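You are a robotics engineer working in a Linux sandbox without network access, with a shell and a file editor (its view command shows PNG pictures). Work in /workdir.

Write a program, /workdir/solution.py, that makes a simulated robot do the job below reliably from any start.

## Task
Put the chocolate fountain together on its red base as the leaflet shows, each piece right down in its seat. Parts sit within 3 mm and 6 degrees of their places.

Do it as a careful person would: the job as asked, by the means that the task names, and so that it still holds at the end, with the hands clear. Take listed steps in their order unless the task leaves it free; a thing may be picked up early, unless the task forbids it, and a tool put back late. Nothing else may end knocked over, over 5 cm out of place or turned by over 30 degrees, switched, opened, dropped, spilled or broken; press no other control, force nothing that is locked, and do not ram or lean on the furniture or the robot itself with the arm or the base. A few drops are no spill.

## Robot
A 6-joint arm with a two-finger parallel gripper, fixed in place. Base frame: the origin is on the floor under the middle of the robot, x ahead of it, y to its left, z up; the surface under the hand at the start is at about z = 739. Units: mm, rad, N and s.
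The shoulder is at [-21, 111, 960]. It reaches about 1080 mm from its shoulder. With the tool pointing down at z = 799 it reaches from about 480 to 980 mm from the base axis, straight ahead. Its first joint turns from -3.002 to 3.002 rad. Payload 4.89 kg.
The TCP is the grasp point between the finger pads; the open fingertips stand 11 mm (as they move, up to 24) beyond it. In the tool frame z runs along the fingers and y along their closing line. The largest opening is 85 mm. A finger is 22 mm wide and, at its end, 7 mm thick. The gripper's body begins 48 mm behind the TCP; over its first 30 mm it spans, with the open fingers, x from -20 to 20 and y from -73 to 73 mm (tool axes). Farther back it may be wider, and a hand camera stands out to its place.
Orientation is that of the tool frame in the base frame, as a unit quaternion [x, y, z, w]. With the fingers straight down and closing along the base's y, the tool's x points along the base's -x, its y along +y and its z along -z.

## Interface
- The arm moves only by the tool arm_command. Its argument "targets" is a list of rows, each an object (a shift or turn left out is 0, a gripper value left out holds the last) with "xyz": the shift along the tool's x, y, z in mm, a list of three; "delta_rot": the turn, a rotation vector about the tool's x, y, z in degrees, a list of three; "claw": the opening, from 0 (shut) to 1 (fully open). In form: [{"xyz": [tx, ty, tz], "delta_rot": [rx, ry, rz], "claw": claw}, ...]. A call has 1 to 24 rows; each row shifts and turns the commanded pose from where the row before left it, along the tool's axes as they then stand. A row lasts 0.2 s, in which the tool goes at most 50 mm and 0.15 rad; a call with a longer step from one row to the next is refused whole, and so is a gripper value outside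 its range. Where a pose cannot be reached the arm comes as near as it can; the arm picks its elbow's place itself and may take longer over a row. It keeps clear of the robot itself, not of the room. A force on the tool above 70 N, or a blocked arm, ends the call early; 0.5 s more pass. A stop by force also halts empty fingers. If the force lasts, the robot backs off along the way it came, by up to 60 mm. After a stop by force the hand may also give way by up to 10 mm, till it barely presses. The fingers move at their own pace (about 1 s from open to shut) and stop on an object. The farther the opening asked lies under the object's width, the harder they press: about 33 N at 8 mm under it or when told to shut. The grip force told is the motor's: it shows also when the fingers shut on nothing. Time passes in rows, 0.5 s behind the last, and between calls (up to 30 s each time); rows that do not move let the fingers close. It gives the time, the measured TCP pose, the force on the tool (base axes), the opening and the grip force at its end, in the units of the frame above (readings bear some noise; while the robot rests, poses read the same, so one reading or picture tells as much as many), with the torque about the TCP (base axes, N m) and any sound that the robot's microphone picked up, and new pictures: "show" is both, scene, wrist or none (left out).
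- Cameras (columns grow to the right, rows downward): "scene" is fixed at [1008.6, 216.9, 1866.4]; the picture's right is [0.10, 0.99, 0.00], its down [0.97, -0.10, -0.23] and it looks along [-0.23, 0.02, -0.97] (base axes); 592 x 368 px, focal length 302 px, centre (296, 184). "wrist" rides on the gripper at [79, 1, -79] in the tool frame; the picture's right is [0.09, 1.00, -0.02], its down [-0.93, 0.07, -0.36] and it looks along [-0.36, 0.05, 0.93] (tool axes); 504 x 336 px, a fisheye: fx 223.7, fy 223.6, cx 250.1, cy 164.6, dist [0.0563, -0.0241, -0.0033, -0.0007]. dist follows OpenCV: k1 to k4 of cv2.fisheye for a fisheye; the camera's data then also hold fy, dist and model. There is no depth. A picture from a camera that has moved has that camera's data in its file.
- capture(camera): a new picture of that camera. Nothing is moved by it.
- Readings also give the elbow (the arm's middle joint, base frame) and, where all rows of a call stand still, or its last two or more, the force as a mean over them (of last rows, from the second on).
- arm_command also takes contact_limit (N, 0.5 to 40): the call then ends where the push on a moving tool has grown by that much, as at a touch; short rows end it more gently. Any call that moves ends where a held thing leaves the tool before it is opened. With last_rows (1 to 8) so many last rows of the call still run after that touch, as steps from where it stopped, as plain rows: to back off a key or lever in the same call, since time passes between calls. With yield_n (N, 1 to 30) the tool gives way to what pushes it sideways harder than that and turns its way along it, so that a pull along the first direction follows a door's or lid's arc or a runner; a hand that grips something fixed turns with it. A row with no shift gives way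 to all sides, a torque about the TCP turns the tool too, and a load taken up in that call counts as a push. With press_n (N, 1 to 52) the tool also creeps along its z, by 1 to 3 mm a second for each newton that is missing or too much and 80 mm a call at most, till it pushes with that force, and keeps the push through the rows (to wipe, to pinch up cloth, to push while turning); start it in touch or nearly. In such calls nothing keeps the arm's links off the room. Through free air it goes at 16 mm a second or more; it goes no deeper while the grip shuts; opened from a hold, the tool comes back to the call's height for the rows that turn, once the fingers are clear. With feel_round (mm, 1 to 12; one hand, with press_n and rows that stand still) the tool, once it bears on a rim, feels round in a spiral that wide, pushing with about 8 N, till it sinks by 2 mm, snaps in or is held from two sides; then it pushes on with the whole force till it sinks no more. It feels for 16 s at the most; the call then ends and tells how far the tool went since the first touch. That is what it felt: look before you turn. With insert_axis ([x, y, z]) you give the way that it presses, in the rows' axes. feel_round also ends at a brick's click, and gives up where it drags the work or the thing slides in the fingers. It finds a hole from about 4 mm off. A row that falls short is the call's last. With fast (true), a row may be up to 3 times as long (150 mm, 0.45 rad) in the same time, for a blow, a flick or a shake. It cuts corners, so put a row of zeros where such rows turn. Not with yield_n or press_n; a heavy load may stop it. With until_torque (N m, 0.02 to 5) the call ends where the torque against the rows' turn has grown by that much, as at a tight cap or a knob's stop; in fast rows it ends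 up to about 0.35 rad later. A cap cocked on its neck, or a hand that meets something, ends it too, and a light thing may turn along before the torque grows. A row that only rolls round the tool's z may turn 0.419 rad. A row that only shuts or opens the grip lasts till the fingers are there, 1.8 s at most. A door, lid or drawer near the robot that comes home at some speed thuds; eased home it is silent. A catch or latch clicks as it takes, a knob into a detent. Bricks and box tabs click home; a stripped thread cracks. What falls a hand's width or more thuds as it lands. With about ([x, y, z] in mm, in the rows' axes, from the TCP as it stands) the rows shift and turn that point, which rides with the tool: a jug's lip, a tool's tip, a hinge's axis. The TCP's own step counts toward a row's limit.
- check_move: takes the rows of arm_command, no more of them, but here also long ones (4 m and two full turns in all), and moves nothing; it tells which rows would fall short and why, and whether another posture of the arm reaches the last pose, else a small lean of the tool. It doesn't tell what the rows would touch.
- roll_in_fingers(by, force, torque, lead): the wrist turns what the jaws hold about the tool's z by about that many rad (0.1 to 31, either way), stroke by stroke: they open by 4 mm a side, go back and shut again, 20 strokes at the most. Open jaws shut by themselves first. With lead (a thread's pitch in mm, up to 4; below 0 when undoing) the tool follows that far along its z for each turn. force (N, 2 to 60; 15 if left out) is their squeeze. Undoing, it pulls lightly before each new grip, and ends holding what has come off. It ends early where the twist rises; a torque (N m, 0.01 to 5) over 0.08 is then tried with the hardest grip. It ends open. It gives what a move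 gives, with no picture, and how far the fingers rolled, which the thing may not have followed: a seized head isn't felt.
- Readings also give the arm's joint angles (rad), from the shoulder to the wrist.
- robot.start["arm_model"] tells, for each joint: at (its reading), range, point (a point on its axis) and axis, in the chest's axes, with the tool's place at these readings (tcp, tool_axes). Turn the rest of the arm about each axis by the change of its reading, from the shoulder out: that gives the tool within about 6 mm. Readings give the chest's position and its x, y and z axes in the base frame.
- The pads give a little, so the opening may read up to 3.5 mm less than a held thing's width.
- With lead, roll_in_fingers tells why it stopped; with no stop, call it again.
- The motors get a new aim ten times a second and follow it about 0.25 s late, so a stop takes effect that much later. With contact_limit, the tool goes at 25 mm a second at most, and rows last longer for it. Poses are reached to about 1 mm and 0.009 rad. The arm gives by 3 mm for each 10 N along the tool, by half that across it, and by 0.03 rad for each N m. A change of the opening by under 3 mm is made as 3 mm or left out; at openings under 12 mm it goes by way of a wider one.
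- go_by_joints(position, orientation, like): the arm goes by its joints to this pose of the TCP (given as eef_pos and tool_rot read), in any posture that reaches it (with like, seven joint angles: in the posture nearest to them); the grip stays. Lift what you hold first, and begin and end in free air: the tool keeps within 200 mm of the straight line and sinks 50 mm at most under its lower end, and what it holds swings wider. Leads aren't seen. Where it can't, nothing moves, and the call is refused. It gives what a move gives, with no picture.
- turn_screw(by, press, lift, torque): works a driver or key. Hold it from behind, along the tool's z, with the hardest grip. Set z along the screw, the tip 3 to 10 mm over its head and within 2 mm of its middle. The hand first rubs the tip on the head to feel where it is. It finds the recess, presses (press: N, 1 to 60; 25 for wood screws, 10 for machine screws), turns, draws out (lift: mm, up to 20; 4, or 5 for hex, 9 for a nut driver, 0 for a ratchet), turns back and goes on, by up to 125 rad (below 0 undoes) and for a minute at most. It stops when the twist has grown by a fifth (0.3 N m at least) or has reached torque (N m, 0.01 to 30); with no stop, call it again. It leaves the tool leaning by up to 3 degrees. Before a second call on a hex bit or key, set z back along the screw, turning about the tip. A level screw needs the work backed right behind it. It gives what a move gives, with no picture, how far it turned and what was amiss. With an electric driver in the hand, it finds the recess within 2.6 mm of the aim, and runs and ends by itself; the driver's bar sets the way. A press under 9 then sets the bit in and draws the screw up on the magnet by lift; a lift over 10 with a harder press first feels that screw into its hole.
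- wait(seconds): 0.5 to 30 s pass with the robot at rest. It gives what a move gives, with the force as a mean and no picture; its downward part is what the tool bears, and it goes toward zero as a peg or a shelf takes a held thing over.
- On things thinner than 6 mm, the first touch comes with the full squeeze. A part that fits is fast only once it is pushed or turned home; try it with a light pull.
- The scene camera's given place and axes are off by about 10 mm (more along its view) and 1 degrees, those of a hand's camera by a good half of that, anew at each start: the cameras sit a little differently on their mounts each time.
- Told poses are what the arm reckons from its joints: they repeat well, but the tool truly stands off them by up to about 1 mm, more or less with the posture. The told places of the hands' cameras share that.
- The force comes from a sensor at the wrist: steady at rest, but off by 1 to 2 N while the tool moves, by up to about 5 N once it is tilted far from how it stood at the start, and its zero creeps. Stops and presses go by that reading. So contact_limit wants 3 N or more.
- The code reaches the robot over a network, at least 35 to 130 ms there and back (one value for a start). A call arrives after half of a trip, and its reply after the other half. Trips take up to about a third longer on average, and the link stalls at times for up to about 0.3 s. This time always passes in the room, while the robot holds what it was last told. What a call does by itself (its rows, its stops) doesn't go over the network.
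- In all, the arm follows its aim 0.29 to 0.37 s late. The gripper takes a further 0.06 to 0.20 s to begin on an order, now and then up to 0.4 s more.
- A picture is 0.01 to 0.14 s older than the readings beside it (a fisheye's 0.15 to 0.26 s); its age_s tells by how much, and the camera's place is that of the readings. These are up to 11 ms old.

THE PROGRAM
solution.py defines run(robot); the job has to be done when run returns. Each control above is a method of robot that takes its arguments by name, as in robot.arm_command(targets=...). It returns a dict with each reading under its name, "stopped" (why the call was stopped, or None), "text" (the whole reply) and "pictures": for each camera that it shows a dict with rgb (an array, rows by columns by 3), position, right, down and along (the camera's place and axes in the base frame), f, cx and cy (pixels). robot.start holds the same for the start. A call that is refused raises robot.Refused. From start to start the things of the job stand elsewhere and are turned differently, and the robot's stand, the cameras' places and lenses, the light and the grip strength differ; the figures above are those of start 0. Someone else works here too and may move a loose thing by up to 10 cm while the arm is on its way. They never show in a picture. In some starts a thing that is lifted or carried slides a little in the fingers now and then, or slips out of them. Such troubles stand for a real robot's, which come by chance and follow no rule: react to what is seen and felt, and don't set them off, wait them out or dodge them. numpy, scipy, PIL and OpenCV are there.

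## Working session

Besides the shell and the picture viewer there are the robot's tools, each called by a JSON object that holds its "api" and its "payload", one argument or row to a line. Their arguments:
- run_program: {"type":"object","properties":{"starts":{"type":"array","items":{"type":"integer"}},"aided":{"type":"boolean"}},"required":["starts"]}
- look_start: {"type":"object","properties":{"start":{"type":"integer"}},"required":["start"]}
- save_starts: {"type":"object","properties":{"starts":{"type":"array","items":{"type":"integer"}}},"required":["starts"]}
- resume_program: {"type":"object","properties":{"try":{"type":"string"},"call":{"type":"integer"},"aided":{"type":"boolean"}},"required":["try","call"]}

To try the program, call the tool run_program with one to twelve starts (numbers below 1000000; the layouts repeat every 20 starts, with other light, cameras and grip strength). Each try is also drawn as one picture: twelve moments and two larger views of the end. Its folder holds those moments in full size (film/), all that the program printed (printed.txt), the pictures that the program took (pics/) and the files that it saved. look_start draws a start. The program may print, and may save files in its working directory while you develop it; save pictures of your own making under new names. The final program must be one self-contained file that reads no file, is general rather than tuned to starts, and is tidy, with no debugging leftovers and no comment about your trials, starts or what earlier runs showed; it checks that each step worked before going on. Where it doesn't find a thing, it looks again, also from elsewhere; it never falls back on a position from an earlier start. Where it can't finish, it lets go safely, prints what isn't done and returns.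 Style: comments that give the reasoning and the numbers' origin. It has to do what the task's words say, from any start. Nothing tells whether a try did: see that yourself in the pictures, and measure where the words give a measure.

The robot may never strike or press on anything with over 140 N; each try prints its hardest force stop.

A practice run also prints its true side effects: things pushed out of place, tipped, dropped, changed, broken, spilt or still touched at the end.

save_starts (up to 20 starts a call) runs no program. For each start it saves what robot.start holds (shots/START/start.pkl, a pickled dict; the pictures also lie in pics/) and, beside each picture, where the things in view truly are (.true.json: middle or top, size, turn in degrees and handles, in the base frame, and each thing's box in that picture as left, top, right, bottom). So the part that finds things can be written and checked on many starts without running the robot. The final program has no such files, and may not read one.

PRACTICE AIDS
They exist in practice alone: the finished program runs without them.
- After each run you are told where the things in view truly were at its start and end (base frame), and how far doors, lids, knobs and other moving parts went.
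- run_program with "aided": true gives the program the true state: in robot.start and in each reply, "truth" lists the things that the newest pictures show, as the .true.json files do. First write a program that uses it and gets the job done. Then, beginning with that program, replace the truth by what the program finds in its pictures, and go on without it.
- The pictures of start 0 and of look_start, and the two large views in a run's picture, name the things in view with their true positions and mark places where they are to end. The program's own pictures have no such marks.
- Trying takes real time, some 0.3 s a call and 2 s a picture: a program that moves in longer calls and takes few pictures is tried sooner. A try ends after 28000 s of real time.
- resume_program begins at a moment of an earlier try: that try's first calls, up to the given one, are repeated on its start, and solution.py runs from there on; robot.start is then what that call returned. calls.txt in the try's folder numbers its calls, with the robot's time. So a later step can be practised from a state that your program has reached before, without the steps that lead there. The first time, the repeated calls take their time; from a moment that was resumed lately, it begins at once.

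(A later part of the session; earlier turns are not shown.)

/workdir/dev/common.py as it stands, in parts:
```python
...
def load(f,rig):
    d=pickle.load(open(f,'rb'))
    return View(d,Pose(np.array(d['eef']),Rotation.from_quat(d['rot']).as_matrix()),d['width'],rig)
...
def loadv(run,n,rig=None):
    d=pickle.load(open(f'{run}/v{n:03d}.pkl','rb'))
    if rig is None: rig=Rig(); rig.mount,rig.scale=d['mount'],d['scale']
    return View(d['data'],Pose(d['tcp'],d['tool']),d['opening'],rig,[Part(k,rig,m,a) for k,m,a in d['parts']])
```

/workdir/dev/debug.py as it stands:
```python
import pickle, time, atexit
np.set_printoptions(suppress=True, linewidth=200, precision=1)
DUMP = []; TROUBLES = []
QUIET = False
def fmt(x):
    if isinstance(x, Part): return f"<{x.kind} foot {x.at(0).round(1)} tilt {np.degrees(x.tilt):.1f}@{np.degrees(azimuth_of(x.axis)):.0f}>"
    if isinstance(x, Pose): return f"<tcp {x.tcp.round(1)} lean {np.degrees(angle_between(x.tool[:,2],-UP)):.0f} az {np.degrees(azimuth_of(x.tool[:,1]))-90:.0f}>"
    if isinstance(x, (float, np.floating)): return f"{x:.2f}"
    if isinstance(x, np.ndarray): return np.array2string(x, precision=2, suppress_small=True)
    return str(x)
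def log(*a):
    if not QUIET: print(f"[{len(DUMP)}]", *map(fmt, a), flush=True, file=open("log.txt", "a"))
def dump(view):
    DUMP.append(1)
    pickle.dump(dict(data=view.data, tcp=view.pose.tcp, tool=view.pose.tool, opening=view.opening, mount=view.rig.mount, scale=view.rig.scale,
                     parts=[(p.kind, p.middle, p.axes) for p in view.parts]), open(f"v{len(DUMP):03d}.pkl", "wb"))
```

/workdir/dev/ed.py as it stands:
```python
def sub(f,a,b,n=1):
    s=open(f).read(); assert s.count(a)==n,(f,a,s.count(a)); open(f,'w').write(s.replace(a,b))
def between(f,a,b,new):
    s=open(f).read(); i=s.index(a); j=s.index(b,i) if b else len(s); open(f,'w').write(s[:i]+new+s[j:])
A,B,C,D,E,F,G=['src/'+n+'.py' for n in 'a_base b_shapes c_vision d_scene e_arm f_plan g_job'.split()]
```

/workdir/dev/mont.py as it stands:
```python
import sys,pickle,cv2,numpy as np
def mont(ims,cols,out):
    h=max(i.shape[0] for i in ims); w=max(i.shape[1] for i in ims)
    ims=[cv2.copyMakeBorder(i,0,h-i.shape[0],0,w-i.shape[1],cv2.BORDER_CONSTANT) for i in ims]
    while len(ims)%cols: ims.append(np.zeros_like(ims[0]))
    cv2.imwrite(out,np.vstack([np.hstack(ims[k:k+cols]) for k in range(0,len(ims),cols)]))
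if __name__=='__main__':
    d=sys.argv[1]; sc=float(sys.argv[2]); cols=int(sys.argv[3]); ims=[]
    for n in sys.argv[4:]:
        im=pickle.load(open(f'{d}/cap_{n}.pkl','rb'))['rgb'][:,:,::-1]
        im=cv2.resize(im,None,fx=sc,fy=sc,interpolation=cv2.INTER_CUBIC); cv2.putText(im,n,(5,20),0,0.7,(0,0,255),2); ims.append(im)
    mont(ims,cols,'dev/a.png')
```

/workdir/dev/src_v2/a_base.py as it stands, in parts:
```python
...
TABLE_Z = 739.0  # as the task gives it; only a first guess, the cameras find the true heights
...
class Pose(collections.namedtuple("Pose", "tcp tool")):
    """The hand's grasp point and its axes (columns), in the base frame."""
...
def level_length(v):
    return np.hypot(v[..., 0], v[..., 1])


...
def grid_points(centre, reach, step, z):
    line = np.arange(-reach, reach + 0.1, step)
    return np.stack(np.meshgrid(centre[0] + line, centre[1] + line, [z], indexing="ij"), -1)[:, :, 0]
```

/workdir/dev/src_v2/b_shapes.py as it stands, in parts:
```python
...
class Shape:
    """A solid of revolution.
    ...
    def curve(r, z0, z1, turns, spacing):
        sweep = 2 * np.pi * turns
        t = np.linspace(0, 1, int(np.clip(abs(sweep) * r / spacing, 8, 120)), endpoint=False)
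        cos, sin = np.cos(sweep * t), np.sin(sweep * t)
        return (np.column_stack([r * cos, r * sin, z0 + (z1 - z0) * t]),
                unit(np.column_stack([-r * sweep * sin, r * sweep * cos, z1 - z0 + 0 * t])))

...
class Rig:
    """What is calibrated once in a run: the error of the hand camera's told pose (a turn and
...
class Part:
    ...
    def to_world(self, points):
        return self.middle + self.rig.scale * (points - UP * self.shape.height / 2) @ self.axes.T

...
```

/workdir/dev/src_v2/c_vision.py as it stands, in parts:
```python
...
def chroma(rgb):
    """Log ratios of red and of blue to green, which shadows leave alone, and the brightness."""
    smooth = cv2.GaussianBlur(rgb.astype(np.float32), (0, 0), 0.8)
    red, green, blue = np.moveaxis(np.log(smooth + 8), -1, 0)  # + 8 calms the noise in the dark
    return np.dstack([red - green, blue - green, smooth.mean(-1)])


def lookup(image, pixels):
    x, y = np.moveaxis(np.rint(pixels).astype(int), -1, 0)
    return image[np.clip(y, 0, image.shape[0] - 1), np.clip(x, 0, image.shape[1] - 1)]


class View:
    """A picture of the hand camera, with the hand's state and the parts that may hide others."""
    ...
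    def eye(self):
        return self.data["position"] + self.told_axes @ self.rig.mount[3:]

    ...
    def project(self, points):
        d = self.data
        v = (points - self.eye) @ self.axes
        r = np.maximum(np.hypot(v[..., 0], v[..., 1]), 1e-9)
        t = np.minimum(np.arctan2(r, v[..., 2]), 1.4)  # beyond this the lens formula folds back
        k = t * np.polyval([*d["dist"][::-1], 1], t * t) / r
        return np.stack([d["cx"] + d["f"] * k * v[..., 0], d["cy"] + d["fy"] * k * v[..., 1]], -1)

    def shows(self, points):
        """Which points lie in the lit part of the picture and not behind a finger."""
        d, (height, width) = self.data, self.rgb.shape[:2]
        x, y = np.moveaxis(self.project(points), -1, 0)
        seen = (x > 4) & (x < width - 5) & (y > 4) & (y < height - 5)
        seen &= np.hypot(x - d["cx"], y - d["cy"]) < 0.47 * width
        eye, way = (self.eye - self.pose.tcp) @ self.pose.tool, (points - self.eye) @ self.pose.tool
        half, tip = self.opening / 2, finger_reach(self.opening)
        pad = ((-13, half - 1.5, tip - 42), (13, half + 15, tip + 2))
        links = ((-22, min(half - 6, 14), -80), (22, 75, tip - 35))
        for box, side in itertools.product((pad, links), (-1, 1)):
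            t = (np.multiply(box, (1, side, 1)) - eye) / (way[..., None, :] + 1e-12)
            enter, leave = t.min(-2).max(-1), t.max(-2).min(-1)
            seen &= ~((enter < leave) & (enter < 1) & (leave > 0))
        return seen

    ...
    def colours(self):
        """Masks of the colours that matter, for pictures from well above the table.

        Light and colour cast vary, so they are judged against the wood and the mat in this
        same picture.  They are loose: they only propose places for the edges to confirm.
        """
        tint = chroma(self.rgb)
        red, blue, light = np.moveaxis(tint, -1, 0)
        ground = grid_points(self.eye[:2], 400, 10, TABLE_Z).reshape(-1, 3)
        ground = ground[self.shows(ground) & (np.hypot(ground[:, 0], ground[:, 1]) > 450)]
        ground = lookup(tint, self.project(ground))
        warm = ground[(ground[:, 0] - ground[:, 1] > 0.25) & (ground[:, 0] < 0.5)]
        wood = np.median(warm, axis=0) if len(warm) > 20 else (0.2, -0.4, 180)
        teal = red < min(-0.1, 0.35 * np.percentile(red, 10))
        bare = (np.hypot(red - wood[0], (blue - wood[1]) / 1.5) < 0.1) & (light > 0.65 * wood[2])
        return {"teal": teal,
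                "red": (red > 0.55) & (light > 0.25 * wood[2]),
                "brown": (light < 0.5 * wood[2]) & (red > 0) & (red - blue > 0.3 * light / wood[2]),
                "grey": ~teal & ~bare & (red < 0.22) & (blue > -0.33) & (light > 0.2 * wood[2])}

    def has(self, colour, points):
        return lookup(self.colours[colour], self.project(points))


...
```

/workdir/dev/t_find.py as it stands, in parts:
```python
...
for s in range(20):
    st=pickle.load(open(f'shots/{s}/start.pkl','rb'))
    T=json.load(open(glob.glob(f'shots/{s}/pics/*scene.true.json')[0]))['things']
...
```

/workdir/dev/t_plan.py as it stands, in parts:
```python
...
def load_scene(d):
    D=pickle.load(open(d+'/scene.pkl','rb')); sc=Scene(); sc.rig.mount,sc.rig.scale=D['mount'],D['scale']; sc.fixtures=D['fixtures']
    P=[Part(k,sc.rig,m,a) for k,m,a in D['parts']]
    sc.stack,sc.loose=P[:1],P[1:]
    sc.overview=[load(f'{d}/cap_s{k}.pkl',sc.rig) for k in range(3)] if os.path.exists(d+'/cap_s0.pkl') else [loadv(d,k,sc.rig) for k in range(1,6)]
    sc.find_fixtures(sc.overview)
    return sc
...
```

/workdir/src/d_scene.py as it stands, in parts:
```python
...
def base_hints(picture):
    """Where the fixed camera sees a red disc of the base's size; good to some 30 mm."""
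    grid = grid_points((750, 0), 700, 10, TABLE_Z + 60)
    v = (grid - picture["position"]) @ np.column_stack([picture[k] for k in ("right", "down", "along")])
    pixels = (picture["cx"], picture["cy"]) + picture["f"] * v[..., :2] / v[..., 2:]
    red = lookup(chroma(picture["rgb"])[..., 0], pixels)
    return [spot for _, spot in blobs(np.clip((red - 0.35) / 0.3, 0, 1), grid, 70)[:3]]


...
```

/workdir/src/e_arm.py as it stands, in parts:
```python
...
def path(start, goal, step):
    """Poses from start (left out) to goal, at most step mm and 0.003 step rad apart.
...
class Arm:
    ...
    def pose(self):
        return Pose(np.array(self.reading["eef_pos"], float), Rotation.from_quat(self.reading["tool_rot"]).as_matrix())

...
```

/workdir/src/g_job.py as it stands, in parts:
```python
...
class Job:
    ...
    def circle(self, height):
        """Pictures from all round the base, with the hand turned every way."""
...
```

{"api": "run_program", "payload": {
  "starts": [37,35,36,38,39,40,41,42]
}}

```text
start 37: the program ran to its end; ended at 349 s after 185 calls; force stops 0; side effects: none; picture: runs/017_start37/film.png
truly, at the start (base frame, mm): fountain motor base middle [815.0, 235.0, 799.0], turned -49.0 degrees; fountain basin middle [744.0, -73.0, 776.0], turned -23.0 degrees; fountain auger middle [650.0, 218.0, 843.0], turned 132.0 degrees; column piece middle [812.0, 86.0, 778.0], turned 175.0 degrees; large fountain tier middle [629.0, 553.0, 775.0], turned 117.0 degrees; column piece middle [763.0, 570.0, 778.0], turned 77.0 degrees; medium fountain tier middle [867.0, 662.0, 770.0], turned 87.0 degrees; column piece middle [903.0, -49.0, 778.0], turned -146.0 degrees; small fountain tier middle [656.0, 73.0, 775.0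], turned -145.0 degrees; fountain crown middle [962.0, -200.0, 761.0], turned 70.0 degrees; chocolate fountain leaflet middle [435.0, 542.0, 878.0], turned 98.0 degrees; teal t-shirt middle [495.0, -4.0, 778.0], its own corners (two of the hem, then the upper outer ends) [[468.0, 4.0, 778.0], [494.0, -38.0, 746.0], [513.0, 60.0, 746.0], [556.0, -110.0, 746.0]], the middle of its top edge [546.0, -21.0, 746.0], 18% lying open
truly, at the end (base frame, mm): fountain motor base middle [815.0, 235.0, 799.0], turned -49.0 degrees; fountain basin middle [744.0, -73.0, 776.0], turned -23.0 degrees; fountain auger middle [650.0, 218.0, 843.0], turned 132.0 degrees; column piece middle [812.0, 86.0, 778.0], turned 175.0 degrees; large fountain tier middle [629.0, 553.0, 775.0], turned 117.0 degrees; column piece middle [763.0, 570.0, 778.0], turned 77.0 degrees; medium fountain tier middle [867.0, 662.0, 770.0], turned 87.0 degrees; column piece middle [903.0, -49.0, 778.0], turned -146.0 degrees; small fountain tier middle [656.0, 73.0, 775.0], turned -145.0 degrees; fountain crown middle [962.0, -200.0, 761.0], turned 70.0 degrees; chocolate fountain leaflet middle [435.0, 542.0, 878.0], turned 98.0 degrees
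Trouble: the basin is not to be seen.
Trouble: the basin is not to be seen.
Trouble: the basin is not to be seen.
Not put on: basin, auger, column piece, large tier, column piece, medium tier, column piece, small tier, crown

start 35: the program ran to its end; ended at 360 s after 226 calls; force stops 0; side effects: none; picture: runs/017_start35/film.png
truly, at the start (base frame, mm): fountain motor base middle [811.0, 173.0, 790.0], turned 81.0 degrees; fountain basin middle [753.0, -234.0, 767.0], turned 82.0 degrees; fountain auger middle [660.0, 119.0, 834.0], turned 8.0 degrees; column piece middle [830.0, 28.0, 769.0], turned 108.0 degrees; large fountain tier middle [629.0, 417.0, 766.0], turned 124.0 degrees; column piece middle [737.0, 527.0, 769.0], turned -37.0 degrees; medium fountain tier middle [826.0, 440.0, 766.0], turned -137.0 degrees; column piece middle [894.0, -50.0, 769.0], turned -142.0 degrees; small fountain tier middle [667.0, -40.0, 766.0], turned -176.0 degrees; fountain crown middle [902.0, -296.0, 763.0], turned -92.0 degrees; chocolate fountain leaflet middle [436.0, 324.0, 868.0], turned 96.0 degrees
truly, at the end (base frame, mm): fountain motor base middle [811.0, 173.0, 790.0], turned 81.0 degrees; fountain basin middle [812.0, 173.0, 826.0], turned -65.0 degrees; fountain auger middle [608.0, -34.0, 751.0], turned -56.0 degrees; column piece middle [830.0, 28.0, 769.0], turned 108.0 degrees; large fountain tier middle [629.0, 417.0, 766.0], turned 124.0 degrees; column piece middle [737.0, 527.0, 769.0], turned -37.0 degrees; medium fountain tier middle [826.0, 440.0, 766.0], turned -137.0 degrees; column piece middle [894.0, -50.0, 769.0], turned -142.0 degrees; small fountain tier middle [667.0, -42.0, 766.0], turned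 -176.0 degrees; fountain crown middle [902.0, -296.0, 763.0], turned -92.0 degrees; teal t-shirt middle [489.0, -147.0, 769.0], its own corners (two of the hem, then the upper outer ends) [[462.0, -140.0, 769.0], [488.0, -182.0, 737.0], [506.0, -83.0, 737.0], [551.0, -253.0, 737.0]], the middle of its top edge [540.0, -164.0, 737.0], 18% lying open; teal parts board middle [754.0, 114.0, 749.0], turned 96.0 degrees; chocolate fountain leaflet middle [436.0, 324.0, 868.0], turned 96.0 degrees
Trouble: the basin does not lie as it was seen before.
Trouble: the fountain is no longer where it was.
Trouble: there is no clear way for the arm.
Trouble: the hand touched something on its way to the auger.
Trouble: the hand touched something on its way to the auger.
Trouble: the hand touched something on its way to the auger.
Not put on: auger, column piece, large tier, column piece, medium tier, column piece, small tier, crown

start 36: the program ran to its end; ended at 686 s after 444 calls; force stops 0; side effects: none; picture: runs/017_start36/film.png
truly, at the start (base frame, mm): fountain motor base middle [713.0, 115.0, 793.0], turned 179.0 degrees; fountain basin middle [609.0, -348.0, 772.0], turned -164.0 degrees; fountain auger middle [536.0, 30.0, 835.0], turned -166.0 degrees; column piece middle [708.0, -117.0, 774.0], turned -19.0 degrees; large fountain tier middle [610.0, 423.0, 771.0], turned 156.0 degrees; column piece middle [785.0, 477.0, 762.0], turned -20.0 degrees; medium fountain tier middle [846.0, 307.0, 760.0], turned -85.0 degrees; column piece middle [759.0, -157.0, 774.0], turned 144.0 degrees; small fountain tier middle [587.0, -189.0, 771.0], turned 156.0 degrees; fountain crown middle [794.0, -346.0, 757.0], turned 165.0 degrees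; chocolate fountain leaflet middle [392.0, 370.0, 875.0], turned 90.0 degrees
truly, at the end (base frame, mm): fountain motor base middle [712.0, 115.0, 793.0], turned 179.0 degrees; fountain basin middle [712.0, 115.0, 828.0], turned -108.0 degrees; large fountain tier middle [711.0, 115.0, 868.0], turned 83.0 degrees; medium fountain tier middle [711.0, 115.0, 919.0], turned -37.0 degrees; small fountain tier middle [712.0, 115.0, 969.0], turned -99.0 degrees; fountain crown middle [712.0, 115.0, 993.0], turned -146.0 degrees; teal parts board middle [649.0, 29.0, 755.0], turned 88.0 degrees
The fountain is put together; each piece was felt and seen to sit in its seat.

start 38: the program ran to its end; ended at 775 s after 512 calls; force stops 0; side effects: none; picture: runs/017_start38/film.png
truly, at the start (base frame, mm): fountain motor base middle [661.0, 344.0, 785.0], turned 156.0 degrees; fountain basin middle [633.0, 23.0, 762.0], turned -84.0 degrees; fountain auger middle [512.0, 320.0, 828.0], turned 82.0 degrees; column piece middle [740.0, 173.0, 764.0], turned -161.0 degrees; large fountain tier middle [468.0, 634.0, 761.0], turned 12.0 degrees; column piece middle [628.0, 757.0, 764.0], turned 83.0 degrees; medium fountain tier middle [688.0, 549.0, 761.0], turned -110.0 degrees; column piece middle [786.0, 74.0, 764.0], turned -85.0 degrees; small fountain tier middle [559.0, 184.0, 761.0], turned 178.0 degrees; fountain crown middle [872.0, -65.0, 747.0], turned -105.0 degrees; teal t-shirt middle [400.0, 56.0, 764.0], its own corners (two of the hem, then the upper outer ends) [[372.0, 59.0, 765.0], [404.0, 22.0, 732.0], [408.0, 121.0, 732.0], [476.0, -40.0, 732.0]], the middle of its top edge [453.0, 47.0, 733.0], 18% lying open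; teal parts board middle [607.0, 328.0, 744.0], turned 104.0 degrees
truly, at the end (base frame, mm): fountain motor base middle [661.0, 343.0, 785.0], turned 156.0 degrees; fountain basin middle [661.0, 344.0, 821.0], turned -15.0 degrees; large fountain tier middle [661.0, 344.0, 863.0], turned -66.0 degrees; medium fountain tier middle [661.0, 343.0, 916.0], turned -64.0 degrees; small fountain tier middle [662.0, 343.0, 970.0], turned 65.0 degrees; fountain crown middle [662.0, 343.0, 994.0], turned -34.0 degrees; chocolate fountain leaflet middle [267.0, 558.0, 864.0], turned 102.0 degrees
Trouble: the auger slipped out of the fingers.
Trouble: the crown does not lie as it was seen before.
The fountain is put together; each piece was felt and seen to sit in its seat.

start 39: the program ran to its end; ended at 1036 s after 671 calls; force stops 0; side effects: none; picture: runs/017_start39/film.png
truly, at the start (base frame, mm): fountain motor base middle [735.0, 129.0, 790.0], turned 107.0 degrees; fountain basin middle [638.0, -167.0, 769.0], turned 41.0 degrees; fountain auger middle [570.0, 102.0, 832.0], turned 159.0 degrees; column piece middle [740.0, -72.0, 771.0], turned 89.0 degrees; large fountain tier middle [581.0, 334.0, 768.0], turned -95.0 degrees; column piece middle [803.0, 577.0, 759.0], turned 169.0 degrees; medium fountain tier middle [782.0, 303.0, 768.0], turned 68.0 degrees; column piece middle [872.0, -143.0, 759.0], turned -157.0 degrees; small fountain tier middle [582.0, -28.0, 768.0], turned 116.0 degrees; fountain crown middle [872.0, -13.0, 754.0], turned 67.0 degrees; teal t-shirt middle [417.0, -85.0, 772.0], its own corners (two of the hem, then the upper outer ends) [[390.0, -76.0, 773.0], [414.0, -119.0, 740.0],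 [439.0, -22.0, 740.0], [472.0, -194.0, 740.0]], the middle of its top edge [467.0, -104.0, 741.0], 18% lying open
truly, at the end (base frame, mm): fountain motor base middle [734.0, 129.0, 790.0], turned 107.0 degrees; fountain basin middle [734.0, 129.0, 824.0], turned 22.0 degrees; fountain auger middle [734.0, 129.0, 897.0], turned 173.0 degrees; column piece middle [734.0, 130.0, 944.0], turned 93.0 degrees; large fountain tier middle [734.0, 130.0, 864.0], turned -152.0 degrees; medium fountain tier middle [734.0, 129.0, 915.0], turned 144.0 degrees; small fountain tier middle [638.0, 166.0, 774.0], turned 167.0 degrees; fountain crown middle [872.0, -13.0, 754.0], turned 67.0 degrees; chocolate fountain leaflet middle [380.0, 472.0, 872.0], turned 92.0 degrees
Trouble: the column piece slipped out of the fingers.
Trouble: the medium tier slipped out of the fingers.
Trouble: the column piece does not lie as it was seen before.
Trouble: the small tier slipped out of the fingers.
Trouble: the small tier slipped out of the fingers.
Trouble: the small tier is not to be seen.
Trouble: the small tier is not to be seen.
Trouble: the small tier is not to be seen.
Not put on: small tier, crown

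start 40: the program ran to its end; ended at 664 s after 434 calls; force stops 0; side effects: none; picture: runs/017_start40/film.png
truly, at the start (base frame, mm): fountain motor base middle [770.0, 209.0, 790.0], turned -177.0 degrees; fountain basin middle [682.0, -114.0, 769.0], turned 31.0 degrees; fountain auger middle [601.0, 177.0, 833.0], turned 19.0 degrees; column piece middle [734.0, 62.0, 771.0], turned 12.0 degrees; large fountain tier middle [602.0, 426.0, 768.0], turned -30.0 degrees; column piece middle [822.0, 545.0, 771.0], turned 36.0 degrees; medium fountain tier middle [917.0, 377.0, 757.0], turned -24.0 degrees; column piece middle [811.0, -167.0, 771.0], turned -106.0 degrees; small fountain tier middle [620.0, 240.0, 768.0], turned 123.0 degrees; fountain crown middle [823.0, 8.0, 765.0], turned -6.0 degrees; teal t-shirt middle [446.0, -43.0, 772.0], its own corners (two of the hem, then the upper outer ends) [[420.0, -33.0, 773.0], [442.0, -78.0, 740.0], [471.0, 18.0, 740.0], [496.0, -155.0, 740.0]], the middle of its top edge [495.0, -65.0, 741.0], 18% lying open
truly, at the end (base frame, mm): fountain motor base middle [769.0, 208.0, 790.0], turned -177.0 degrees; fountain basin middle [769.0, 208.0, 825.0], turned 59.0 degrees; large fountain tier middle [769.0, 208.0, 866.0], turned -116.0 degrees; medium fountain tier middle [768.0, 208.0, 916.0], turned 28.0 degrees; column piece middle [768.0, 208.0, 945.0], turned -123.0 degrees; small fountain tier middle [768.0, 208.0, 968.0], turned 99.0 degrees; fountain crown middle [767.0, 208.0, 991.0], turned -33.0 degrees; chocolate fountain leaflet middle [446.0, 471.0, 872.0], turned 89.0 degrees
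The fountain is put together; each piece was felt and seen to sit in its seat.

start 41: the program ran to its end; ended at 821 s after 539 calls; force stops 0; side effects: none; picture: runs/017_start41/film.png
truly, at the start (base frame, mm): fountain motor base middle [754.0, 208.0, 796.0], turned -164.0 degrees; fountain basin middle [666.0, -197.0, 774.0], turned 28.0 degrees; fountain auger middle [581.0, 118.0, 839.0], turned 78.0 degrees; column piece middle [729.0, 26.0, 776.0], turned -145.0 degrees; large fountain tier middle [603.0, 415.0, 773.0], turned 118.0 degrees; column piece middle [871.0, 479.0, 764.0], turned -118.0 degrees; medium fountain tier middle [831.0, 328.0, 773.0], turned 63.0 degrees; column piece middle [794.0, -85.0, 776.0], turned 136.0 degrees; small fountain tier middle [588.0, -22.0, 773.0], turned -28.0 degrees; fountain crown middle [806.0, -253.0, 770.0], turned -116.0 degrees; chocolate fountain leaflet middle [427.0, 467.0, 875.0], turned 86.0 degrees; teal t-shirt middle [424.0, -100.0, 776.0], its own corners (two of the hem, then the upper outer ends) [[398.0, -89.0, 776.0], [419.0, -134.0, 744.0], [449.0, -39.0, 744.0], [472.0, -212.0, 744.0]], the middle of its top edge [472.0, -122.0, 744.0], 18% lying open; teal parts board middle [696.0, 107.0, 756.0], turned 89.0 degrees
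truly, at the end (base frame, mm): fountain motor base middle [754.0, 208.0, 796.0], turned -164.0 degrees; fountain basin middle [755.0, 208.0, 832.0], turned 76.0 degrees; large fountain tier middle [755.0, 208.0, 874.0], turned -146.0 degrees; medium fountain tier middle [755.0, 208.0, 926.0], turned 146.0 degrees; small fountain tier middle [755.0, 208.0, 979.0], turned 83.0 degrees; fountain crown middle [755.0, 209.0, 1004.0], turned -82.0 degrees; teal parts board middle [696.0, 107.0, 756.0], turned 89.0 degrees
truly, parts that move: heated airer key slides from 0 (shut) to 2 (open) mm: -0 at the start, -0 to -0 on the way, -0 at the end
Trouble: the column piece does not lie as it was seen before.
Trouble: the large tier slipped out of the fingers.
Trouble: the column piece slipped out of the fingers.
The fountain is put together; each piece was felt and seen to sit in its seat.

start 42: the program ran to its end; ended at 685 s after 439 calls; force stops 0; side effects: none; picture: runs/017_start42/film.png
truly, at the start (base frame, mm): fountain motor base middle [804.0, 48.0, 800.0], turned 67.0 degrees; fountain basin middle [689.0, -329.0, 778.0], turned 180.0 degrees; fountain auger middle [645.0, 78.0, 842.0], turned -12.0 degrees; column piece middle [758.0, -143.0, 780.0], turned -178.0 degrees; large fountain tier middle [719.0, 218.0, 777.0], turned 36.0 degrees; column piece middle [960.0, 440.0, 769.0], turned -128.0 degrees; medium fountain tier middle [886.0, 276.0, 777.0], turned 22.0 degrees; column piece middle [879.0, -256.0, 769.0], turned -119.0 degrees; small fountain tier middle [618.0, -194.0, 777.0], turned -145.0 degrees; fountain crown middle [881.0, -167.0, 763.0], turned -102.0 degrees; chocolate fountain leaflet middle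 [545.0, 403.0, 881.0], turned 75.0 degrees; teal parts board middle [748.0, 41.0, 761.0], turned 79.0 degrees
truly, at the end (base frame, mm): fountain motor base middle [804.0, 48.0, 800.0], turned 67.0 degrees; fountain basin middle [804.0, 48.0, 835.0], turned -134.0 degrees; large fountain tier middle [804.0, 47.0, 876.0], turned 126.0 degrees; medium fountain tier middle [803.0, 48.0, 927.0], turned 21.0 degrees; column piece middle [803.0, 48.0, 956.0], turned -173.0 degrees; small fountain tier middle [803.0, 47.0, 978.0], turned -16.0 degrees; fountain crown middle [802.0, 47.0, 1002.0], turned -72.0 degrees; chocolate fountain leaflet middle [545.0, 403.0, 881.0], turned 75.0 degrees
The fountain is put together; each piece was felt and seen to sit in its seat.
```

```bash
cd /workdir; grep "basin\|rig" runs/017_start37/log.txt | cut -c1-120 | head -14; cat > dev/t_mask.py <<'E'
exec(open('dev/common.py').read())
run=sys.argv[1]; ims=[]
for n in map(int,sys.argv[2:]):
    v=loadv(run,n); ims.append(v.data['rgb'][:,:,::-1].copy())
    m=np.zeros_like(ims[-1]); c=v.colours
    m[c['grey']]=200; m[c['teal']]=(128,128,0); m[c['brown']]=(0,80,160); m[c['red']]=(0,0,255); ims.append(m)
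mont(ims,2,'dev/a.png')
E
python3 dev/t_mask.py runs/017_start37 4 5
```

```text
[11] cand <basin foot [ 810.  -108.8  743.6] tilt 0.5@58> 0.08
[11] cand <basin foot [763.5 575.  763.1] tilt 6.4@111> 0.25
[11] cand <basin foot [709.8  67.1 749.6] tilt 5.7@-82> 0.01
[11] cand <basin foot [811.2 236.5 804.2] tilt 0.9@155> 0.28
[11] cand <basin foot [ 810.3 -108.3  743.7] tilt 0.9@45> 0.07
[11] cand <basin foot [713.8  67.2 748.8] tilt 6.6@-93> 0.02
[11] cand <basin foot [764.2 396.  748.6] tilt 7.2@-7> 0.06
[11] cand <basin foot [672.5 296.5 761.3] tilt 3.3@-133> 0.02
[11] cand <basin foot [318.6 374.  767.7] tilt 3.6@-49> 0.11
[11] cand <basin foot [273.3 678.9 758.8] tilt 6.5@-21> 0.02
[11] cand <basin foot [553.  871.6 743.8] tilt 9.1@124> 0.26
[11] cand <basin foot [811.2 236.5 804.2] tilt 0.9@155> 0.28
[11] rig [-1.28 -9.48 10.04  5.38 -2.08 -4.72] 1.0431
[16] cand <basin foot [564.2 869.2 743. ] tilt 15.8@82> 0.22
```

View /workdir/dev/a.png

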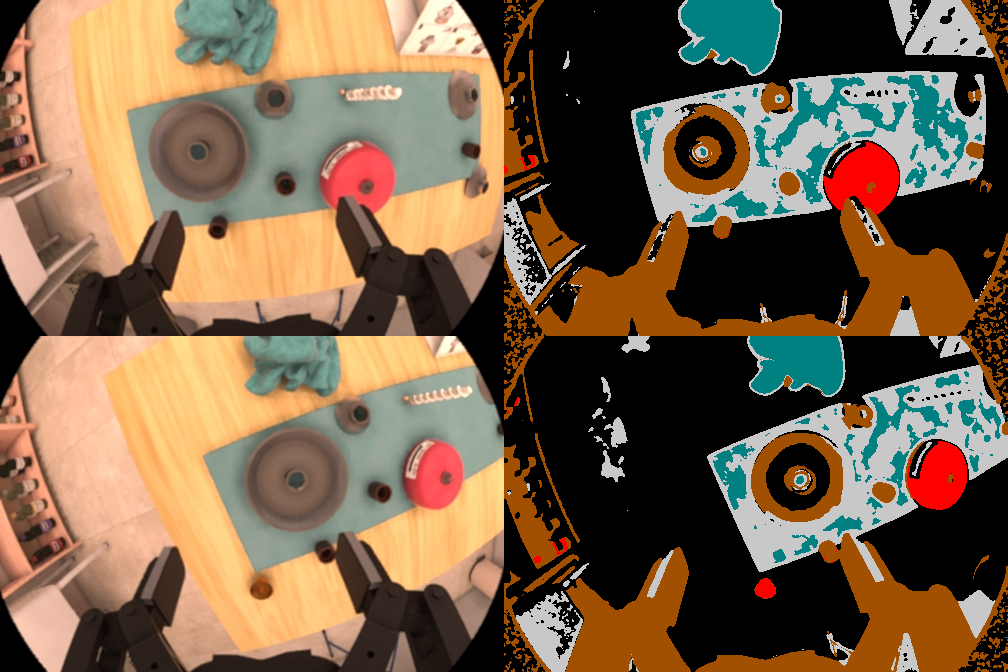

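```bash
cd /workdir && cat > dev/t_tint.py <<'E'
import sys; sys.argv=['']
exec(open('dev/t_plan.py').read())
for f in sorted(glob.glob('runs/*/scene.pkl')):
    d=os.path.dirname(f)
    if d[5:8] in('010','011'): continue
    sc=load_scene(d); V=sc.overview
    def tint(pts,pc=50):
        r=[]
        for v in V:
            k=v.shows(pts); r.append(lookup(chroma(v.rgb),v.project(pts[k])))
        r=np.vstack(r); return np.percentile(r,pc,axis=0) if len(r) else np.zeros(3)
    ring=lambda p,r,z:p.to_world(Shape.curve(r,z,z,1,4)[0])
    out=[]
    base=sc.stack[0]
    g=grid_points(sc.foot,400,10,TABLE_Z).reshape(-1,3); g=g[(level_length(g)>450)&(level_length(g)<1000)]
    T=np.vstack([lookup(chroma(v.rgb),v.project(g[v.shows(g)])) for v in V])
    k=T[:,0]-T[:,1]; mid=(np.percentile(k,15)+np.percentile(k,80))/2
    out+= [('wood',np.median(T[k>mid],0)),('mat',np.median(T[k<mid],0)),('red',tint(ring(base,40,56)))]
    for kind,r,z in (('basin',45,4),('large tier',35,18),('column piece',16.5,41),('crown',20,25)):
        P=[p for p in sc.loose if p.kind==kind]
        out.append((kind[:3],tint(np.vstack([ring(p,r,z) for p in P])) if P else np.zeros(3)))
    out.append(('hand',np.median(np.vstack([chroma(v.rgb)[325:335,215:290].reshape(-1,3) for v in V]),0)))
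    print(d[-2:],' '.join(f"{n} {t[0]:5.2f} {t[1]:5.2f} {t[2]:3.0f}|" for n,t in out))
E
python3 dev/t_tint.py | sed 's/wood//;s/mat//;s/red//;s/bas//;s/lar//;s/col//;s/cro//;s/hand//;s/0\././g;s/  */ /g'
```

```text
20 .21 -.26 174| -.47 -.07 117| .83 -.05 118| .06 -.17 74| -.00 -.16 99| .23 -.13 74| .30 -.90 57| .03 -.14 163|
21 .21 -.34 165| -.41 .07 121| .92 -.09 123| .05 -.08 100| .03 -.05 95| .22 -.09 71| .33 -.91 66| .06 -.06 173|
22 .13 -.43 153| -.38 -.05 122| .82 -.27 133| .00 -.17 84| -.03 -.14 90| .17 -.21 74| .23 -1.17 67| -.02 -.14 33|
23 .21 -.58 126| -.29 -.07 112| .86 -.19 110| .10 -.17 77| .07 -.18 83| .24 -.33 61| .45 -1.49 49| .07 -.16 27|
24 .29 -.71 164| -.28 -.02 109| .92 -.20 115| .10 -.12 70| .07 -.10 90| .34 -.25 62| .44 -1.44 48| .09 -.11 138|
25 .33 -.21 164| -.17 .07 124| .77 -.37 117| .18 -.09 89| .17 -.08 110| .31 -.16 74| .56 -1.24 76| .32 -.21 164|
26 .21 -.14 191| -.38 .09 141| .92 .04 120| .09 -.04 81| .06 -.00 99| .24 -.16 85| .47 -.72 69| .07 -.02 51|
27 .26 -.37 175| -.24 -.05 119| .82 -.36 117| .16 -.18 80| .11 -.14 104| .36 -.40 79| .58 -1.08 60| .12 -.13 170|
28 .20 -.49 166| -.38 .03 109| 1.00 -.06 110| .05 -.17 83| .03 -.13 96| .22 -.37 74| .36 -.96 52| .02 -.13 134|
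29 .07 -.47 174| -.42 .05 126| .95 -.39 122| .06 -.14 78| .03 -.12 94| .16 -.37 67| .34 -1.02 54| .02 -.11 28|
10 .09 -.58 168| -.29 -.00 157| .80 -.29 148| .08 -.16 96| .03 -.18 115| .18 -.55 82| .30 -1.32 71| .06 -.15 41|
11 .07 -.37 162| -.41 -.02 130| .76 -.46 112| .01 -.19 81| .01 -.13 110| .15 -.24 65| .40 -1.16 61| -.00 -.14 33|
12 .12 -.42 187| -.35 .04 128| .90 .19 137| .07 -.05 81| .05 -.03 102| .15 -.10 68| .40 -.67 63| .07 -.05 169|
13 .04 -.39 179| -.48 .05 129| .71 -.27 105| -.02 -.11 91| -.04 -.07 96| .13 -.23 69| .31 -.88 55| -.02 -.09 164|
11 .07 -.37 162| -.41 -.02 131| .76 -.46 112| .01 -.19 82| .01 -.13 111| .18 -.25 61| .39 -1.14 61| -.00 -.14 33|
12 .12 -.42 187| -.35 .04 128| .89 .19 137| .07 -.05 81| .05 -.03 103| .15 -.10 68| .40 -.70 62| .07 -.05 170|
14 .04 -.53 145| -.37 .05 117| .66 -.25 115| -.02 -.10 88| -.05 -.09 107| .12 -.13 71| .23 -1.34 51| -.03 -.11 150|
17 .12 -.23 151| -.58 .04 125| .85 -.27 132| -.02 -.01 94| -.04 .02 101| .15 -.05 77| .26 -.79 68| -.04 .02 108|
24 .29 -.71 166| -.28 -.02 110| .92 -.20 113| .10 -.13 71| .07 -.09 93| .33 -.23 63| .43 -1.44 50| .09 -.11 137|
28 .20 -.49 168| -.38 .03 110| 1.00 -.06 110| .06 -.19 81| .03 -.13 109| .23 -.35 72| .37 -.94 56| .02 -.13 138|
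35 .31 -.31 163| -.34 -.02 128| .94 -.20 130| .04 -.15 79| .00 -.13 106| .23 -.27 75| .31 -.63 64| .01 -.11 37|
36 .37 -.31 153| -.31 .03 105| .75 -.09 110| .08 -.08 75| .07 -.04 96| .26 -.14 62| .40 -.92 55| .09 -.03 171|
37 .25 -.43 178| -.09 -.09 148| 1.04 .06 144| .00 .00 0| .00 .00 0| .34 -.17 82| .62 -.87 81| .26 -.17 31|
38 .14 -.77 134| -.23 .03 92| .82 -.03 104| .09 -.15 64| .06 -.11 93| .25 -.14 56| .35 -.86 48| .09 -.12 143|
39 .20 -.66 180| -.30 -.01 116| .88 -.17 113| .10 -.11 95| .06 -.07 97| .26 -.33 80| .45 -.96 65| .09 -.08 161|
40 .12 -.48 130| -.32 -.02 108| .92 -.07 112| .06 -.11 69| .07 -.10 90| .22 -.14 61| .36 -.66 40| .07 -.09 130|
41 .22 -.25 187| -.33 .05 117| .69 -.08 124| .01 -.10 88| -.02 -.05 98| .20 -.11 64| .27 -.80 59| -.01 -.07 153|
42 .00 -.40 219| -.43 .11 167| .72 -.04 162| -.05 -.03 107| -.07 -.01 123| .09 -.19 96| .23 -1.19 73| -.05 -.04 217|
```

{"api": "save_starts", "payload": {
  "starts": [100,101,102,103,104,105,106,107,108,109,110,111,112,113,114,115,116,117,118,119]
}}

```text
shots/100: start.pkl, pics/000_scene.true.json, pics/000_wrist.true.json
shots/101: start.pkl, pics/000_scene.true.json, pics/000_wrist.true.json
shots/102: start.pkl, pics/000_scene.true.json, pics/000_wrist.true.json
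shots/103: start.pkl, pics/000_scene.true.json, pics/000_wrist.true.json
shots/104: start.pkl, pics/000_scene.true.json, pics/000_wrist.true.json
shots/105: start.pkl, pics/000_scene.true.json, pics/000_wrist.true.json
shots/106: start.pkl, pics/000_scene.true.json, pics/000_wrist.true.json
shots/107: start.pkl, pics/000_scene.true.json, pics/000_wrist.true.json
shots/108: start.pkl, pics/000_scene.true.json, pics/000_wrist.true.json
shots/109: start.pkl, pics/000_scene.true.json, pics/000_wrist.true.json
shots/110: start.pkl, pics/000_scene.true.json, pics/000_wrist.true.json
shots/111: start.pkl, pics/000_scene.true.json, pics/000_wrist.true.json
shots/112: start.pkl, pics/000_scene.true.json, pics/000_wrist.true.json
shots/113: start.pkl, pics/000_scene.true.json, pics/000_wrist.true.json
shots/114: start.pkl, pics/000_scene.true.json, pics/000_wrist.true.json
shots/115: start.pkl, pics/000_scene.true.json, pics/000_wrist.true.json
shots/116: start.pkl, pics/000_scene.true.json, pics/000_wrist.true.json
shots/117: start.pkl, pics/000_scene.true.json, pics/000_wrist.true.json
shots/118: start.pkl, pics/000_scene.true.json, pics/000_wrist.true.json
shots/119: start.pkl, pics/000_scene.true.json, pics/000_wrist.true.json
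```

{"api": "save_starts", "payload": {
  "starts": [120,121,122,123,124,125,126,127,128,129,130,131,132,133,134,135,136,137,138,139]
}}

```text
shots/120: start.pkl, pics/000_scene.true.json, pics/000_wrist.true.json
shots/121: start.pkl, pics/000_scene.true.json, pics/000_wrist.true.json
shots/122: start.pkl, pics/000_scene.true.json, pics/000_wrist.true.json
shots/123: start.pkl, pics/000_scene.true.json, pics/000_wrist.true.json
shots/124: start.pkl, pics/000_scene.true.json, pics/000_wrist.true.json
shots/125: start.pkl, pics/000_scene.true.json, pics/000_wrist.true.json
shots/126: start.pkl, pics/000_scene.true.json, pics/000_wrist.true.json
shots/127: start.pkl, pics/000_scene.true.json, pics/000_wrist.true.json
shots/128: start.pkl, pics/000_scene.true.json, pics/000_wrist.true.json
shots/129: start.pkl, pics/000_scene.true.json, pics/000_wrist.true.json
shots/130: start.pkl, pics/000_scene.true.json, pics/000_wrist.true.json
shots/131: start.pkl, pics/000_scene.true.json, pics/000_wrist.true.json
shots/132: start.pkl, pics/000_scene.true.json, pics/000_wrist.true.json
shots/133: start.pkl, pics/000_scene.true.json, pics/000_wrist.true.json
shots/134: start.pkl, pics/000_scene.true.json, pics/000_wrist.true.json
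shots/135: start.pkl, pics/000_scene.true.json, pics/000_wrist.true.json
shots/136: start.pkl, pics/000_scene.true.json, pics/000_wrist.true.json
shots/137: start.pkl, pics/000_scene.true.json, pics/000_wrist.true.json
shots/138: start.pkl, pics/000_scene.true.json, pics/000_wrist.true.json
shots/139: start.pkl, pics/000_scene.true.json, pics/000_wrist.true.json
```

```bash
cd /workdir && python3 - <<'E'
exec(open('dev/ed.py').read())
between(C,'        Light and colour cast vary','    def has(','''        Light and colour cast vary, so colours are judged against the black gripper, which is
        the darkest thing in the picture's lower half, and against the table's wood.  The masks
        are loose: they only propose places for the edges to confirm.
        """
        y, x = np.indices(self.rgb.shape[:2])
        lower = cv2.blur(self.rgb, (5, 5))[self.is_lit(x, y) & (y > self.data["cy"])]
        black = lower[lower.sum(1) <= np.percentile(lower.sum(1), 20)].mean(0) + 1
        tint = chroma(self.rgb * black.mean() / black)
        red, blue, light = np.moveaxis(tint, -1, 0)
        ground = grid_points(self.eye[:2], 400, 10, TABLE_Z).reshape(-1, 3)
        ground = lookup(tint, self.project(ground[self.shows(ground) & (level_length(ground) > 450)]))
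        warm = ground[(ground[:, 0] - ground[:, 1] > 0.12) & (ground[:, 0] < 0.45)]
        wood = np.median(warm, axis=0) if len(warm) > 20 else (0.15, -0.3, 170)
        # In red against green the mat reads about -0.4, grey 0, brown 0.2 and the base 0.8.
        teal = red < -0.16
        bare = (np.hypot(red - wood[0], (blue - wood[1]) / 1.5) < 0.1) & (light > 0.65 * wood[2])
        return {"teal": teal,
                "red": (red > 0.45) & (light > 0.25 * wood[2]),
                "brown": (light < 0.5 * wood[2]) & (red > -0.03) & (red - blue > 0.2 * light / wood[2]),
                "grey": ~teal & ~bare & (red < 0.16) & (blue > -0.22) & (light > 0.2 * wood[2])}

''')
between(C,'    def shows','        eye, way =','''    def is_lit(self, x, y):
        """Which pixels lie well inside the picture and the fisheye's circle."""
        height, width = self.rgb.shape[:2]
        return ((x > 4) & (x < width - 5) & (y > 4) & (y < height - 5)
                & (np.hypot(x - self.data["cx"], y - self.data["cy"]) < 0.47 * width))

    def shows(self, points):
        """Which points lie in the picture and not behind a finger."""
        seen = self.is_lit(*np.moveaxis(self.project(points), -1, 0))
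''')
sub(D,'np.clip((red - 0.35) / 0.3, 0, 1)','np.clip((red - np.median(red) - 0.25) / 0.3, 0, 1)')
E
cat > dev/t_wb.py <<'E'
exec(open('dev/common.py').read())
R=[]; ims=[]
for s in sorted(map(int,os.listdir('shots'))):
    st=pickle.load(open(f'shots/{s}/start.pkl','rb'))
    T=json.load(open(f'shots/{s}/pics/000_scene.true.json')); T=T if isinstance(T,list) else T['things']
    b=[t['centre'] for t in T if 'motor base' in t['name']]
    h=base_hints(st['pictures']['scene'])
    v=View(st['pictures']['wrist'],Pose(np.array(st['eef_pos']),Rotation.from_quat(st['tool_rot']).as_matrix()),85,Rig())
    y,x=np.indices(v.rgb.shape[:2]); lower=cv2.blur(v.rgb,(5,5))[v.is_lit(x,y)&(y>v.data['cy'])]
    k=lower[lower.sum(1)<=np.percentile(lower.sum(1),20)].mean(0)+1
    e=[int(level_length(q-b[0])) for q in h] if b else None
    if not e or e[0]>60: print('HINT',s,e)
    R.append((np.log(k[0]/k[1]),np.log(k[2]/k[1]),k.mean(),v.rgb.mean(),s,v))
A=np.array([r[:4] for r in R]); print(A.min(0),A.max(0))
for i in dict.fromkeys([*A.argmin(0),*A.argmax(0)]):
    v=R[i][5]; im=v.data['rgb'][:,:,::-1].copy(); cv2.putText(im,str(R[i][4]),(5,30),0,1,(0,0,255),2)
    m=np.zeros_like(im); c=v.colours
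    m[c['grey']]=200; m[c['teal']]=(128,128,0); m[c['brown']]=(0,80,160); m[c['red']]=(0,0,255); ims+= [cv2.resize(q,None,fx=.7,fy=.7) for q in (im,m)]
mont(ims,4,'dev/a.png')
E
python3 dev/t_wb.py; cat dev/t_parts.py
```

```text
[-0.06 -0.28 23.94 99.09] [  0.23   0.06  64.01 149.77]
exec(open('dev/common.py').read())
for s in map(int,sys.argv[1:]):
    d=f'runs/009_start{s}'; st=pickle.load(open(d+'/start.pkl','rb'))
    sc=Scene(); t0=time.time()
    rig=sc.rig; S=[load(f'{d}/cap_s{k}.pkl',rig) for k in range(3)]; C=[load(f,rig) for f in sorted(glob.glob(d+'/cap_c*.pkl'))]
    T=[t for t in st['truth']+sum([v.data['truth'] for v in S+C],[]) if t['name'] in short]
    sc.find_base(S,base_hints(st['pictures']['scene'])[0])
    fit(sc.stack,S+C,reaches=(12,12,10,8,6,4,3,2,2,1.5,1.5),slack=20,sway=0.01,calibrate=True)
    sc.find_fixtures(S)
    def err(p):
        t=min([t for t in T if short[t['name']]==p.kind],key=lambda t:np.linalg.norm(p.middle-t['centre'])); return p.middle-t['centre'],t['tilt']
    L=[]; log=lambda *a:L.append(a)
    sc.search(S+C)
    print(s,'wrong:',' '.join(f"{p.kind[:3]}:{sc_:.2f}/{np.degrees(p.tilt):.0f}" for _,p,sc_ in sorted(L,key=lambda a:-a[2]) if sc_>0.4 and np.linalg.norm(err(p)[0])>6))
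    sco={id(p):x for _,p,x in L}
    fit(sc.parts,S+C,reaches=(2,1.5,1.5),calibrate=True)
    print('   ',round(time.time()-t0,1),len(sc.parts),' '.join(f"{p.kind[:3]}{sco.get(id(p),0):.2f}:{np.linalg.norm(err(p)[0]):.1f}/{np.degrees(p.tilt)-err(p)[1]:.0f}" for p in sc.parts))
    pickle.dump(dict(mount=rig.mount,scale=rig.scale,fixtures=sc.fixtures,parts=[(p.kind,p.middle,p.axes) for p in sc.parts]),open(d+'/scene.pkl','wb'))
```

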